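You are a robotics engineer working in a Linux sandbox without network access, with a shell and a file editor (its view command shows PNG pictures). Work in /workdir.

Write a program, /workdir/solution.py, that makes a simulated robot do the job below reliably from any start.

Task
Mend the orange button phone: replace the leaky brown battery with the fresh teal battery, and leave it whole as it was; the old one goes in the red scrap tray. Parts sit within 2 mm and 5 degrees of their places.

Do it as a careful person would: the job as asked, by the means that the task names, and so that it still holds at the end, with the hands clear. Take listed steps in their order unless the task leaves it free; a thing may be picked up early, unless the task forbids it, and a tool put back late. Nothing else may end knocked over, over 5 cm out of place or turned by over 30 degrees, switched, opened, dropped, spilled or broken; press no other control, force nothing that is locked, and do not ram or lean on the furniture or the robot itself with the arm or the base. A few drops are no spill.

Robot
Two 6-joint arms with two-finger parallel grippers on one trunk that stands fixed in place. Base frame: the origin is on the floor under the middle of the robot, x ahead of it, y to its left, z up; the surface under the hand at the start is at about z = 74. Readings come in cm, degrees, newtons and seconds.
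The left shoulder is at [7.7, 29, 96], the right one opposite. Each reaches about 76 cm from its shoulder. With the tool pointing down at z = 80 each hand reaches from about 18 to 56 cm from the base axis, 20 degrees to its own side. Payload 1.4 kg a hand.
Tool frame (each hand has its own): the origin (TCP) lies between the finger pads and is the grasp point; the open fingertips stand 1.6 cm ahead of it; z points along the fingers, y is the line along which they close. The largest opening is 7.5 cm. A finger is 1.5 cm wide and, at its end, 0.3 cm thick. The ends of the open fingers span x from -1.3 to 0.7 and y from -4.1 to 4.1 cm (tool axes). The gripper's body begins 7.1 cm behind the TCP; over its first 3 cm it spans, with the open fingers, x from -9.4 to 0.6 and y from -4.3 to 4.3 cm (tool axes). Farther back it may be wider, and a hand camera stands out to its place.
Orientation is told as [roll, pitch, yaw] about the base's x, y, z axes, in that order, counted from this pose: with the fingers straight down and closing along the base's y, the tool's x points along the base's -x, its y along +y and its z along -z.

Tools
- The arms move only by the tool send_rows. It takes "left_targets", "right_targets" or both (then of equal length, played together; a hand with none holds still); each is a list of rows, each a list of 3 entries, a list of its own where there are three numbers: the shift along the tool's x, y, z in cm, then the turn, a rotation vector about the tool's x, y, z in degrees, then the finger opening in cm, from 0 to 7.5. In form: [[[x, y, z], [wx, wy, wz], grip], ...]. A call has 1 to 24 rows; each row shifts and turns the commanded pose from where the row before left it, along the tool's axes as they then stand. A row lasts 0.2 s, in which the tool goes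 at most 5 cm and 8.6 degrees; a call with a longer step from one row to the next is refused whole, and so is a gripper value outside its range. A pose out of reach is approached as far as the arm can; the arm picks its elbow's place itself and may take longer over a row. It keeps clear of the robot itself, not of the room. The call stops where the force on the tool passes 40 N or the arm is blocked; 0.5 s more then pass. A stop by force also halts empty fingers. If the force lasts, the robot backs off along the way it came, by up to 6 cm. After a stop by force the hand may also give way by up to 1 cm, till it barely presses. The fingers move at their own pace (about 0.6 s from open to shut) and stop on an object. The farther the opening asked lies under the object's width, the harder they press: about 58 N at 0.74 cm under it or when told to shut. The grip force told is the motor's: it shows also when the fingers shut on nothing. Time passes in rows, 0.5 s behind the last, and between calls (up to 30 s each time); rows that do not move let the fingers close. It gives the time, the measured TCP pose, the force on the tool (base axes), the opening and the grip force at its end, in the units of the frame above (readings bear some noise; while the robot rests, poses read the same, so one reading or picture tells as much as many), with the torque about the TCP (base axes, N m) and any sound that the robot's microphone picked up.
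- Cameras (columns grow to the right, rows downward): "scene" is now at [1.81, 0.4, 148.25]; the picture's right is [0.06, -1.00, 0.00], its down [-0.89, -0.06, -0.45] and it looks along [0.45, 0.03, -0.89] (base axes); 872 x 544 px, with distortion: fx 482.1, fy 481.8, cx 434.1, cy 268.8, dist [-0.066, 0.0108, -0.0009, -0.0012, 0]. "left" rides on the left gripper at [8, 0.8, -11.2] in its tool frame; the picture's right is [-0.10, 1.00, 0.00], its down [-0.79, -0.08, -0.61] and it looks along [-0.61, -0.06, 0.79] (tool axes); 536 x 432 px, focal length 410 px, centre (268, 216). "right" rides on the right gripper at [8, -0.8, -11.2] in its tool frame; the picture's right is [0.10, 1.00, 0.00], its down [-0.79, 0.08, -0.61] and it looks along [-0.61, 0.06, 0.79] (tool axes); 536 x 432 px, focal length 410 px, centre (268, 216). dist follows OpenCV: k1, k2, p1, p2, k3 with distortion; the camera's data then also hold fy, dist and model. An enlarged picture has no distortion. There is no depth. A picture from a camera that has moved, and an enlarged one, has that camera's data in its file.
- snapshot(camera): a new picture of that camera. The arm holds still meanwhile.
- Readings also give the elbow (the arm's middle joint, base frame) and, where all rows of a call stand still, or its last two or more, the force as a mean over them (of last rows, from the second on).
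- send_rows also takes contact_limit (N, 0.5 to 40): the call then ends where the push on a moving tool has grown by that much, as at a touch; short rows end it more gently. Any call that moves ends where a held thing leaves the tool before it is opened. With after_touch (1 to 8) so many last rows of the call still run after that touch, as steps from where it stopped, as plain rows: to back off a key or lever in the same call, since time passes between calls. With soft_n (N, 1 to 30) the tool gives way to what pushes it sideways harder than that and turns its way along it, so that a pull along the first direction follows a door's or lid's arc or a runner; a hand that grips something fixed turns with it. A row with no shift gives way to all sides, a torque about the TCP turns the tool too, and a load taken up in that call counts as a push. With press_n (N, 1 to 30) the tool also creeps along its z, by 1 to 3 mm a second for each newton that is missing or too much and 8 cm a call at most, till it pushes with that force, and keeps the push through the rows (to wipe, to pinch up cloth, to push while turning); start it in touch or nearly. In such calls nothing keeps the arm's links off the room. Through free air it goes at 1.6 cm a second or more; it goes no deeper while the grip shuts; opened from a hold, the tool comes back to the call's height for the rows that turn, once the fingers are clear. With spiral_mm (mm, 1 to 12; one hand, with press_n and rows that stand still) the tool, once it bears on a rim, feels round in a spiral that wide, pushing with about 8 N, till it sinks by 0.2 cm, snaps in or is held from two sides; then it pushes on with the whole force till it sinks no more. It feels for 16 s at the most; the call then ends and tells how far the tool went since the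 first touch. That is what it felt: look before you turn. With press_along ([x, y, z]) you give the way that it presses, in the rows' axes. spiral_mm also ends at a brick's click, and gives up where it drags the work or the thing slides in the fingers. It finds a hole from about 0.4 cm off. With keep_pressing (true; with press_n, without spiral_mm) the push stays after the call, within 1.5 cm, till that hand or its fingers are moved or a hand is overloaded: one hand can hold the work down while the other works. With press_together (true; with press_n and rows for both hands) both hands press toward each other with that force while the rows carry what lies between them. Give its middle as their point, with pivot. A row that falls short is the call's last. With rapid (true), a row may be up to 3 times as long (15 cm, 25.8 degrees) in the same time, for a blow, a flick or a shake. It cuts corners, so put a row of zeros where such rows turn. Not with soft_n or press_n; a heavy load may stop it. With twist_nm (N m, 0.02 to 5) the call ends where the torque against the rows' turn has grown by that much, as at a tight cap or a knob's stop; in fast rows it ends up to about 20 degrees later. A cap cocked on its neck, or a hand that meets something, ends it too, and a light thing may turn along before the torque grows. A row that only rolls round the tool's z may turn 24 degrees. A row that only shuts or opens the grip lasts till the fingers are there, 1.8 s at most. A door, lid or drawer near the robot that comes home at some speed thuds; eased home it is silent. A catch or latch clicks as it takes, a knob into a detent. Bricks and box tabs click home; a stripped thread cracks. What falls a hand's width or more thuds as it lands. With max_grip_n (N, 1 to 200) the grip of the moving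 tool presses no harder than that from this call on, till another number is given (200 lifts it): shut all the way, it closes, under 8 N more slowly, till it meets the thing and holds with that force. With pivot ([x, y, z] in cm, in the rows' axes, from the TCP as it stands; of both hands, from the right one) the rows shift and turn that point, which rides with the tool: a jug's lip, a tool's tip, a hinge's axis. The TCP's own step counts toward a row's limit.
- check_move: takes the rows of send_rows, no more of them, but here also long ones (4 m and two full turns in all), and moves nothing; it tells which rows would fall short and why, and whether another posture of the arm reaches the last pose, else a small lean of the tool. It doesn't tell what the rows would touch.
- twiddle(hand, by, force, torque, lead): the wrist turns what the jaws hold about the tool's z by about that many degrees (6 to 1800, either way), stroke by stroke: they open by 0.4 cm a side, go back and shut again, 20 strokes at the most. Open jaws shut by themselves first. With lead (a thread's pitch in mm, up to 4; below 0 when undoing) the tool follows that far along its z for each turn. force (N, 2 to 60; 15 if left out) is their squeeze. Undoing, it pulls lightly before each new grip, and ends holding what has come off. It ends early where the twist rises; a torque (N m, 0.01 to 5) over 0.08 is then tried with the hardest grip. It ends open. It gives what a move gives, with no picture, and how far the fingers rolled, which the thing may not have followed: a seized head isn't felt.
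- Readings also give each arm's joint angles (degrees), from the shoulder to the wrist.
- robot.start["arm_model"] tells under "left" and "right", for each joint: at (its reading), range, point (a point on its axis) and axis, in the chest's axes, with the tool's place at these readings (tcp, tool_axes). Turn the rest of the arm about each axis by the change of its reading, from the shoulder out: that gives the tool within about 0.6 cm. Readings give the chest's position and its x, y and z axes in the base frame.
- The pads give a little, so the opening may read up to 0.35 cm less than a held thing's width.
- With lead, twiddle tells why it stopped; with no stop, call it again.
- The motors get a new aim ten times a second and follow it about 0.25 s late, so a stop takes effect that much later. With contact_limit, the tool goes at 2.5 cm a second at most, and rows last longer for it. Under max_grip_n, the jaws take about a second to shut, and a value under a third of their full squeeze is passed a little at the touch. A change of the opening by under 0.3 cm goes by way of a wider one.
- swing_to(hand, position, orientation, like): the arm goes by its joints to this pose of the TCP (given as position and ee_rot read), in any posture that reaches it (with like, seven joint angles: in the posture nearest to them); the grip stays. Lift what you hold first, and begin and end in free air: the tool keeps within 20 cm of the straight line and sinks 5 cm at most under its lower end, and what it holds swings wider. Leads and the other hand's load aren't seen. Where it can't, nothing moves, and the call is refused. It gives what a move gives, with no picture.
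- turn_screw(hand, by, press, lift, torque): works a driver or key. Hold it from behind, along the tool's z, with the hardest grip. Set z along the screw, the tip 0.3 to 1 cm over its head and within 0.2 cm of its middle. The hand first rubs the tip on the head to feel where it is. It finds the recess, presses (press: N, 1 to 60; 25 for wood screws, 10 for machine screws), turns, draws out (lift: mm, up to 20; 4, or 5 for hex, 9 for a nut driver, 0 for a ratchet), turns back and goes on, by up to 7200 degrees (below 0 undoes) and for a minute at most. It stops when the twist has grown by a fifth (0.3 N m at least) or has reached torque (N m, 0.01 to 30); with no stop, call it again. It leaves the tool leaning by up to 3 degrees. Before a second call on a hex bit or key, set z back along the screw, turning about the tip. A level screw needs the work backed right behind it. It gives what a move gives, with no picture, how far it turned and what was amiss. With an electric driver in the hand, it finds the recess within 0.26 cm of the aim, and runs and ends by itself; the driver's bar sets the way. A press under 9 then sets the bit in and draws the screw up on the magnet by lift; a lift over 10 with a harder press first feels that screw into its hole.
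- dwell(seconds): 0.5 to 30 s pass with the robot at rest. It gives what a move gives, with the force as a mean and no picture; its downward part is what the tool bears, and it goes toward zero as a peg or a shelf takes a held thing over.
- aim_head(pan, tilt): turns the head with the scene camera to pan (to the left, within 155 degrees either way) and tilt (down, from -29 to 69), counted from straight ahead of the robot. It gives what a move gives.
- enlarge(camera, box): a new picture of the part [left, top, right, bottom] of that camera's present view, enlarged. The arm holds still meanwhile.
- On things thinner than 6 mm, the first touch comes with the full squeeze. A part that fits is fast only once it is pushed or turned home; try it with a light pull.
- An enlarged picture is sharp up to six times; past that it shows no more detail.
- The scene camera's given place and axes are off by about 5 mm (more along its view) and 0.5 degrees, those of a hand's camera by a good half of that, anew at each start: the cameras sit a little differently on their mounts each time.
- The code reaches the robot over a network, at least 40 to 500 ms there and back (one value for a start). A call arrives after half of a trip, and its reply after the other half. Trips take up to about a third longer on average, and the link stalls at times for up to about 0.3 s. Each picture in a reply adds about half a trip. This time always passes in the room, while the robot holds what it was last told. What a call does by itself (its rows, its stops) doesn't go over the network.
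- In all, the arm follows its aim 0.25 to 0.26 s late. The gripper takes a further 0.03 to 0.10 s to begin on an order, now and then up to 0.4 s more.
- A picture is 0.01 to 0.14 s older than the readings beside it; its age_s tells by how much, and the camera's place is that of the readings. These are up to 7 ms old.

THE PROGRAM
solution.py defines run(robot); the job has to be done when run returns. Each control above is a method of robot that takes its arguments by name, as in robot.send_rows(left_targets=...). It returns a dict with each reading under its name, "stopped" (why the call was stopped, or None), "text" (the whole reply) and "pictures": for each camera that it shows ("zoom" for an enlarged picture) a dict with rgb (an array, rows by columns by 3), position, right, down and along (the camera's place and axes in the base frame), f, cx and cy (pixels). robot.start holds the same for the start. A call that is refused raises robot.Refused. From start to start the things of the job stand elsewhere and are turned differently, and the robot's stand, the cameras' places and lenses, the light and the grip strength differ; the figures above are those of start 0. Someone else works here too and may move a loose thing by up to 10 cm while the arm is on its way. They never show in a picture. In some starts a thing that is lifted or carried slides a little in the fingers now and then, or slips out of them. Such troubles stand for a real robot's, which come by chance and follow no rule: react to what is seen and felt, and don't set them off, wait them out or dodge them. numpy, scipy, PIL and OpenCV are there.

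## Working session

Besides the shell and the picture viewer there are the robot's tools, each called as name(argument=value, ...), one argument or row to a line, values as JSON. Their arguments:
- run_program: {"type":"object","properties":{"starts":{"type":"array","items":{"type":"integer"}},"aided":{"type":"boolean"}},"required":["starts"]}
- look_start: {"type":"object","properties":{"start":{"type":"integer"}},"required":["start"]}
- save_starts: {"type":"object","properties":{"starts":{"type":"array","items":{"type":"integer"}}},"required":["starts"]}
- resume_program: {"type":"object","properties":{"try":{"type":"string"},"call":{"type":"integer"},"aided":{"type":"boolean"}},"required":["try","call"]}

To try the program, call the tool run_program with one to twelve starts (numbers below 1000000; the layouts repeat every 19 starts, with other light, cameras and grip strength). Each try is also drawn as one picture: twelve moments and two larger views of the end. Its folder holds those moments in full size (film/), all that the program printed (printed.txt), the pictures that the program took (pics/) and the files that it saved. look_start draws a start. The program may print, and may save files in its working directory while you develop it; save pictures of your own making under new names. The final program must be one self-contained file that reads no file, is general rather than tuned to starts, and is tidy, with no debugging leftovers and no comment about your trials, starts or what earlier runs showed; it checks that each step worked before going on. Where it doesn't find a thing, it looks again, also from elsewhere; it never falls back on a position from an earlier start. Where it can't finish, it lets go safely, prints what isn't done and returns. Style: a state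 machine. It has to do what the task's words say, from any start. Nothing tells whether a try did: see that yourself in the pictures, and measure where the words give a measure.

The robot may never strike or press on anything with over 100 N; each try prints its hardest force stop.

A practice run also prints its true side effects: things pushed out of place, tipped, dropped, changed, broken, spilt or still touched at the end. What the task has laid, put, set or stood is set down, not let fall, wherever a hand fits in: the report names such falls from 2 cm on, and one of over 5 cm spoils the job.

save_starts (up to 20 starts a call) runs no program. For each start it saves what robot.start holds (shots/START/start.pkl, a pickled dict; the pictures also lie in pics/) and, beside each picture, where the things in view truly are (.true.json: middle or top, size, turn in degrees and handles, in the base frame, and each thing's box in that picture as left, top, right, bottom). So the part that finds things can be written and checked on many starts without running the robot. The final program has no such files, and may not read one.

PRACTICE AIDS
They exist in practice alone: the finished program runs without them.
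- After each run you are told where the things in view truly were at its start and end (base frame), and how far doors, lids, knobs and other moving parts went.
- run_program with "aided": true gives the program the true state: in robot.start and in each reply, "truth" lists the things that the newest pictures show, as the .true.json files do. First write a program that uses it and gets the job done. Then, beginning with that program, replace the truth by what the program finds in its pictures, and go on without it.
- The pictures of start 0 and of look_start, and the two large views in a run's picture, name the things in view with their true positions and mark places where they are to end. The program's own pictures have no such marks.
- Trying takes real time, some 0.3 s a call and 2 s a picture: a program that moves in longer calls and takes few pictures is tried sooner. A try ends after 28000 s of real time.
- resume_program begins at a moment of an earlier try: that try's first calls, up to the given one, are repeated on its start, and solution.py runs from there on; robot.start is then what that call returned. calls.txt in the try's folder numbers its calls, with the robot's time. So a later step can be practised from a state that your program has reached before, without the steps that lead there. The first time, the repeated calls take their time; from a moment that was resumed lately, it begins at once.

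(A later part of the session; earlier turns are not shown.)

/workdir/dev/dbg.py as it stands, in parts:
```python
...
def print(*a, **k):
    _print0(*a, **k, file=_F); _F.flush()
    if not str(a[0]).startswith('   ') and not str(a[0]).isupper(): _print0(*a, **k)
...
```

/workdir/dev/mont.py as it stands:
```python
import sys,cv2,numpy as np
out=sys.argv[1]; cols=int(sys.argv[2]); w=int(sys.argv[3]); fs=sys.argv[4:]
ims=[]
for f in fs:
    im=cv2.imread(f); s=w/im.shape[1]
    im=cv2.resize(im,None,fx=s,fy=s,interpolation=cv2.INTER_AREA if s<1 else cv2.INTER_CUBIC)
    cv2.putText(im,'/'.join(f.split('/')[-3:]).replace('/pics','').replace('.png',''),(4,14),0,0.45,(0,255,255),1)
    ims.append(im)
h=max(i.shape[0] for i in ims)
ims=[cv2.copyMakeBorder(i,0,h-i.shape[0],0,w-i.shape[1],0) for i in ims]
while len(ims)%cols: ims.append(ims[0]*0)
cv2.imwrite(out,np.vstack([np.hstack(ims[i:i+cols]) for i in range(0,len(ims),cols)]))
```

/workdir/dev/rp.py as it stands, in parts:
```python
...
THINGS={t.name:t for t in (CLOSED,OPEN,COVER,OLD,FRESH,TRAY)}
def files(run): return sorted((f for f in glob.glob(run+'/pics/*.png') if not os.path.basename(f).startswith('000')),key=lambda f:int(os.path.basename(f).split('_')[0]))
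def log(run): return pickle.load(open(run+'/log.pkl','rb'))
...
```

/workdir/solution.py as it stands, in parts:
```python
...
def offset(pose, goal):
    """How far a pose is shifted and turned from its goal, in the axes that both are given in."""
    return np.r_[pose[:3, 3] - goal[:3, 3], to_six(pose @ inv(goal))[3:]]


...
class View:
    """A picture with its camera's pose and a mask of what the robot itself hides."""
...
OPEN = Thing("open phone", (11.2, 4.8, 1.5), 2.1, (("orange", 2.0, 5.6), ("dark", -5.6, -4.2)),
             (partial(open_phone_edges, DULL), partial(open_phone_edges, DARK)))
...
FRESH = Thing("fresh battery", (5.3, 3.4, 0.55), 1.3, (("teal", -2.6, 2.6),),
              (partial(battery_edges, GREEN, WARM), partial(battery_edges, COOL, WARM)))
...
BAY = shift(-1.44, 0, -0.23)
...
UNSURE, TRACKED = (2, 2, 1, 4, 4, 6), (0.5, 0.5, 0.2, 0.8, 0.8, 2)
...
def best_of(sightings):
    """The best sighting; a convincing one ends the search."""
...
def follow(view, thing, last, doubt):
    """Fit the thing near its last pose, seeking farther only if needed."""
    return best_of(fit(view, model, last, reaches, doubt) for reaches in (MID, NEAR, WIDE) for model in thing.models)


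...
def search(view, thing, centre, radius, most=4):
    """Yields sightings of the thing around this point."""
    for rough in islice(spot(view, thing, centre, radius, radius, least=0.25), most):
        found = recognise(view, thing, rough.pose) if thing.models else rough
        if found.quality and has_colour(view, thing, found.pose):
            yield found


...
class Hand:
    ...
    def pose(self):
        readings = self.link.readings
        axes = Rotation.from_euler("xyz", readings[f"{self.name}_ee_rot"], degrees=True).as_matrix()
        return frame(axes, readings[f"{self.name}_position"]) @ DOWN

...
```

View /workdir/v/proof.jpg

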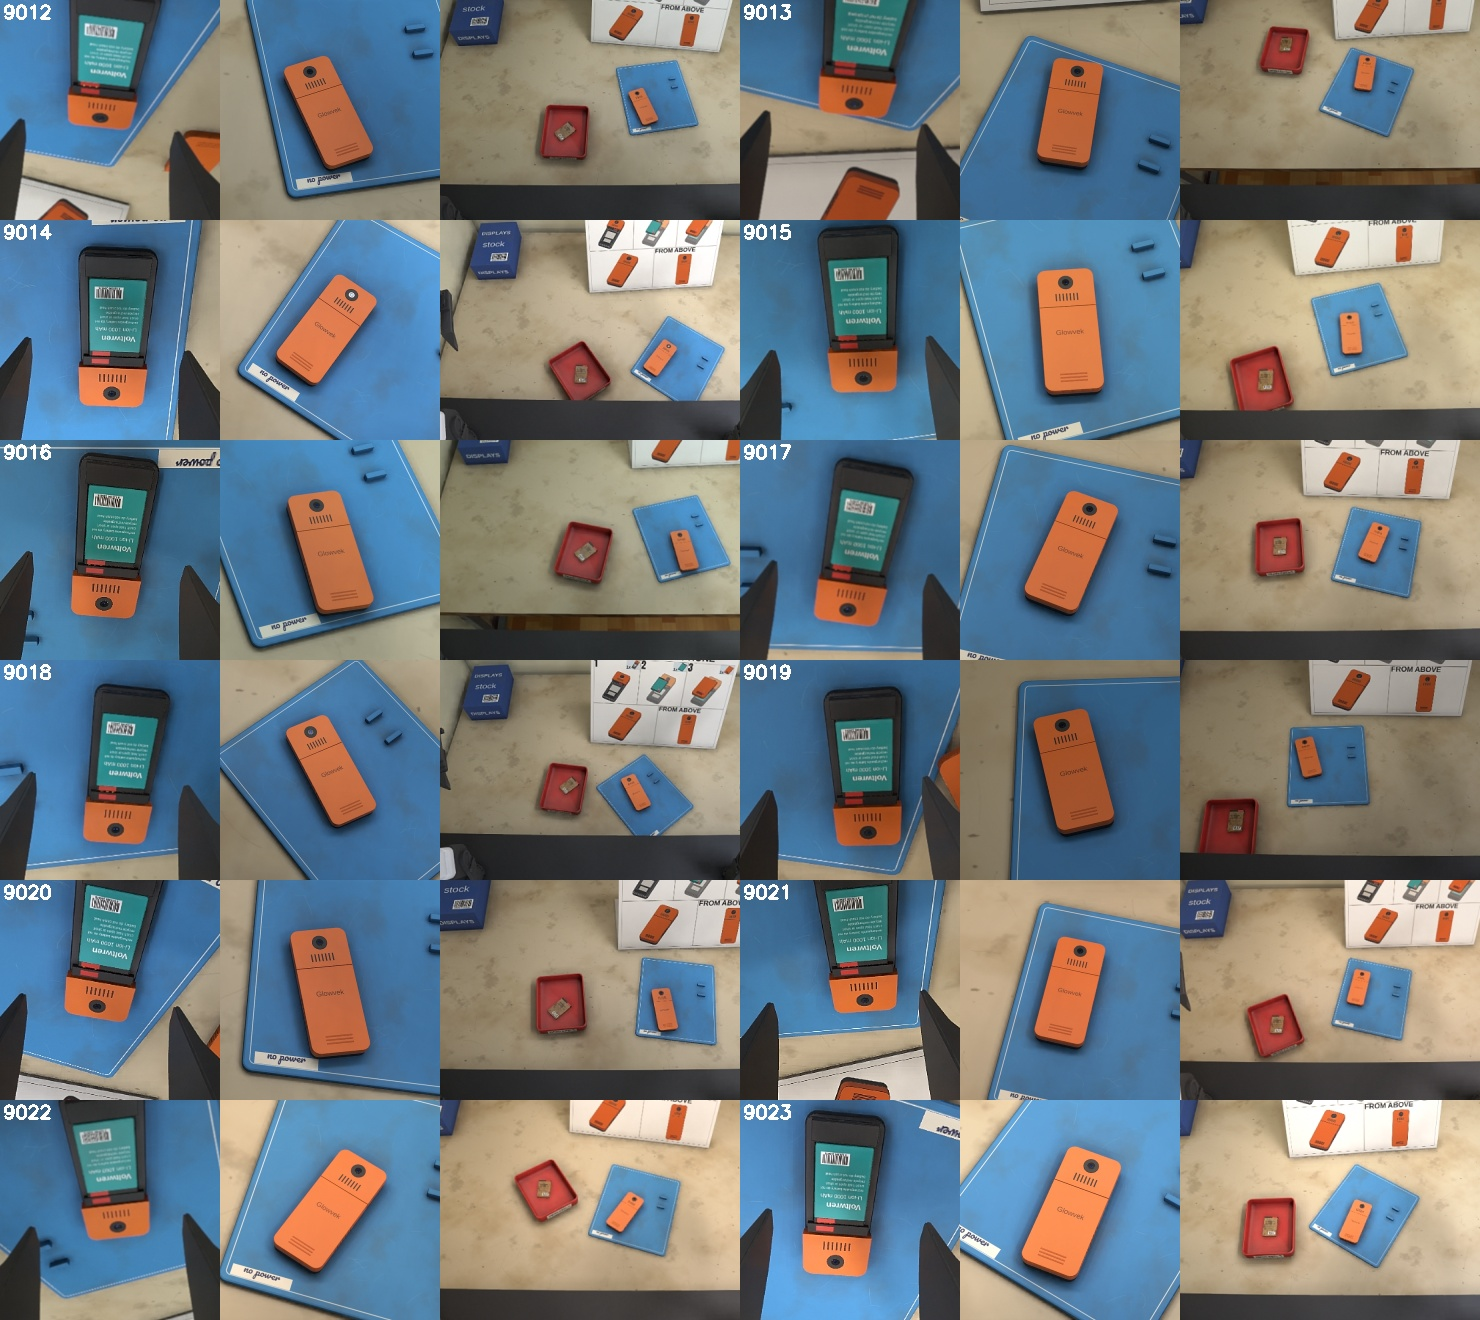

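```bash
cd /workdir && cmp solution.py v/solution_072.py && cmp solution.py runs/073_start9023/solution.py && echo same; python3 - <<'E'
import json,glob,os,cv2,numpy as np
from solution import *
np.set_printoptions(precision=2,suppress=True)
def load(f):
    m=json.load(open(f.replace('.png','.json'))); m['rgb']=cv2.imread(f)[...,::-1]; return View(m)
for run in sorted(glob.glob('runs/07[23]_*')):
    fs=sorted(glob.glob(run+'/pics/*.png'),key=lambda f:int(os.path.basename(f).split('_')[0]))
    hand=lambda f:'left' in os.path.basename(f) or 'right' in os.path.basename(f)
    i=max(k for k,f in enumerate(fs) if hand(f))
    while hand(fs[i-1]): i-=1
    v=load(fs[i]); e,d=v.pose[:3,3],v.pose[:3,2]; c=e+d*(76.1-e[2])/d[2]
    b=best_of(search(v,FRESH,c,14)); p=follow(v,OPEN,b.pose@inv(BAY),TRACKED); b=follow(v,FRESH,p.pose@BAY,TRACKED)
    print(run[-4:],round(p.quality,2),round(b.quality,2),offset(inv(p.pose)@b.pose,BAY))
E
for r in 072_start9004 073_start9013 073_start9016; do echo $r; ls runs/$r/pics/*.png | xargs -n1 basename | sort -n | sed 's/.png//' | tr '\n' ' '; echo; done
```

```text
same
9000 0.97 1.0 [ 0.01 -0.02  0.02  0.07  0.04 -0.34]
9001 0.98 1.0 [ 0.03 -0.05 -0.06  0.04 -0.   -0.01]
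9002 1.0 1.0 [ 0.06  0.01 -0.06  0.01 -0.04  0.34]
9003 1.0 1.0 [ 0.05 -0.05 -0.1   0.1   0.02 -0.01]
9004 1.0 0.99 [-0.02 -0.04 -0.09 -0.04 -0.04 -0.07]
9005 1.0 1.0 [ 0.01 -0.01 -0.05 -0.03 -0.18  0.17]
9006 1.0 0.99 [-0.03 -0.05 -0.02  0.08 -0.1  -0.14]
9007 1.0 1.0 [ 0.07 -0.01 -0.1  -0.   -0.11  0.63]
9008 1.0 0.99 [ 0.01 -0.06 -0.03  0.05 -0.04  0.08]
9009 1.0 0.95 [-0.03 -0.06 -0.08  0.04 -0.02  0.09]
9010 1.0 0.93 [ 0.06 -0.05 -0.08  0.03 -0.07  0.09]
9011 0.99 0.96 [ 0.04  0.02 -0.09 -0.04 -0.12  0.15]
9012 1.0 1.0 [ 0.03 -0.06 -0.06  0.03 -0.21  0.02]
9013 1.0 1.0 [ 0.07  0.01 -0.05  0.03 -0.02 -0.15]
9014 0.99 0.98 [ 0.02  0.05 -0.08 -0.01 -0.06 -0.06]
9015 1.0 1.0 [ 0.03 -0.07 -0.06  0.06 -0.01  0.09]
9016 1.0 0.98 [-0.03  0.04 -0.06 -0.04 -0.04  0.18]
9017 1.0 1.0 [-0.03 -0.04 -0.    0.04 -0.08 -0.06]
9018 1.0 1.0 [-0.05 -0.06 -0.04 -0.03 -0.04  0.03]
9019 0.97 1.0 [ 0.03  0.05 -0.04  0.07 -0.01 -0.06]
9020 1.0 1.0 [-0.01  0.02 -0.04  0.06  0.05 -0.28]
9021 0.99 0.96 [ 0.02 -0.01 -0.06 -0.04 -0.08  0.08]
9022 1.0 1.0 [ 0.08 -0.06 -0.08  0.04 -0.03  0.02]
9023 1.0 0.99 [-0.    0.04 -0.06  0.01 -0.02 -0.  ]
072_start9004
000_left 000_right 000_scene 003_right 004_right 008_left 009_left 011_scene 013_scene 015_scene 016_zoom 019_right 023_left 025_left 028_left 031_left 032_right 036_right 055_left 058_left 059_left 079_scene 081_scene 082_zoom 083_zoom 086_scene 087_zoom 090_left 092_left 094_left 097_left 099_left 101_left 105_left 108_left 111_left 112_left 128_left 133_scene 135_scene 136_zoom 137_zoom 140_scene 141_zoom 143_right 145_right 148_right 150_right 152_right 154_right 157_right 160_right 167_scene 169_scene 170_zoom 171_zoom 173_scene 174_zoom 176_right 180_right 190_scene 192_scene 193_zoom 194_zoom 196_scene 197_zoom 199_right 201_right 203_right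 205_right 209_right 211_right 213_right 214_right 215_right 217_right 219_right 221_right 224_right 230_right 234_scene 236_scene 237_zoom 238_zoom 240_scene 241_zoom 243_right 244_right 246_right 248_right 254_scene 256_scene 257_zoom 258_zoom 260_scene 261_zoom 263_right 264_right 266_right 268_right 270_right 273_right 276_right 278_right 279_right 280_right 282_right 284_right 286_right 288_right 290_right 291_right 294_right 301_scene 303_scene 304_zoom 
073_start9013
000_left 000_right 000_scene 003_right 004_right 008_left 009_left 011_scene 013_scene 015_scene 016_zoom 019_right 023_scene 025_scene 026_zoom 029_right 033_left 035_left 037_left 040_left 042_left 046_left 047_right 050_right 070_left 073_left 074_left 094_scene 096_scene 097_zoom 098_zoom 101_scene 102_zoom 105_left 107_left 110_left 113_left 115_left 120_left 121_left 137_left 141_scene 143_scene 144_zoom 145_zoom 147_scene 148_zoom 150_right 152_right 155_right 157_right 159_right 161_right 164_right 167_right 169_right 170_right 171_right 173_right 175_right 177_right 179_right 185_right 189_scene 191_scene 192_zoom 193_zoom 195_scene 196_zoom 198_right 199_right 201_right 203_right 206_right 208_right 211_right 213_right 215_right 216_right 217_right 220_right 222_right 224_right 226_right 228_right 229_right 231_right 233_right 235_right 244_scene 246_scene 247_zoom 
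073_start9016
000_left 000_right 000_scene 003_right 004_right 008_left 009_left 011_scene 013_scene 015_scene 016_zoom 019_left 023_right 025_right 027_right 030_right 032_right 035_right 036_left 040_left 061_right 064_right 065_right 083_scene 085_scene 086_zoom 087_zoom 089_scene 090_zoom 093_right 095_right 097_right 099_right 103_right 106_right 108_right 109_right 127_right 131_scene 133_scene 134_zoom 135_zoom 137_scene 138_zoom 140_right 142_right 145_right 147_right 150_right 152_right 155_right 156_right 157_right 159_right 161_right 163_right 165_right 168_right 174_right 180_scene 182_scene 183_zoom 184_zoom 187_scene 188_zoom 190_right 192_right 194_right 197_right 199_right 202_right 204_right 206_right 207_right 227_scene 229_scene 230_zoom 231_zoom 233_scene 234_zoom 236_right 238_right 241_scene 243_scene 244_zoom 245_zoom 247_scene 248_zoom 250_right 252_right 254_right 256_right 259_right 261_right 264_right 266_right 268_right 269_right 270_right 272_right 274_right 277_right 282_right 286_scene 288_scene 289_zoom 290_zoom 292_scene 293_zoom 295_right 296_right 298_right 300_right 302_right 305_right 307_right 310_right 311_right 312_right 314_right 316_right 318_right 319_right 321_right 323_right 325_right 333_scene 335_scene 336_zoom 
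```

```bash
cd /workdir && a=runs/072_start9004/pics; b=runs/073_start9013/pics; c=runs/073_start9016/pics; python3 dev/mont.py v/m.jpg 4 440 $a/174_zoom.png $a/246_right.png $a/248_right.png $a/260_scene.png $b/019_right.png $b/029_right.png $c/168_right.png $c/174_right.png $c/233_scene.png $c/238_right.png $c/247_scene.png $c/252_right.png
```

```text
(no output)
```

View /workdir/v/m.jpg

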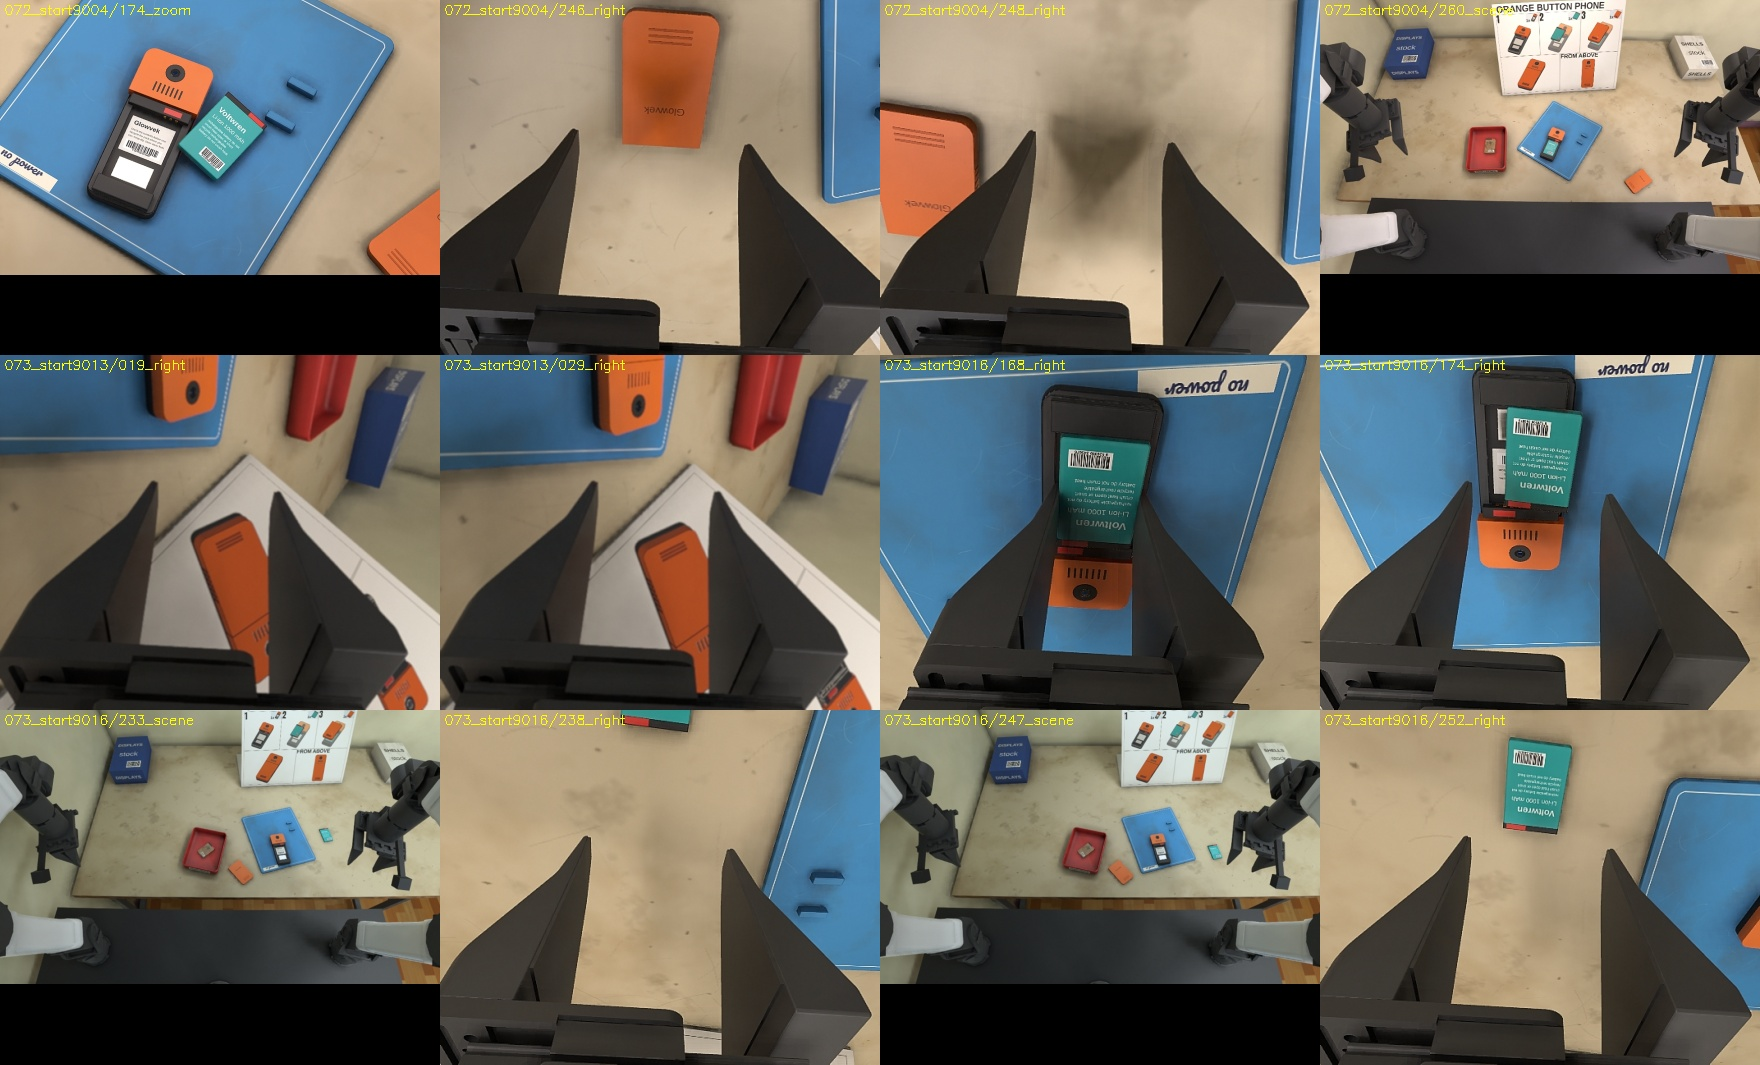

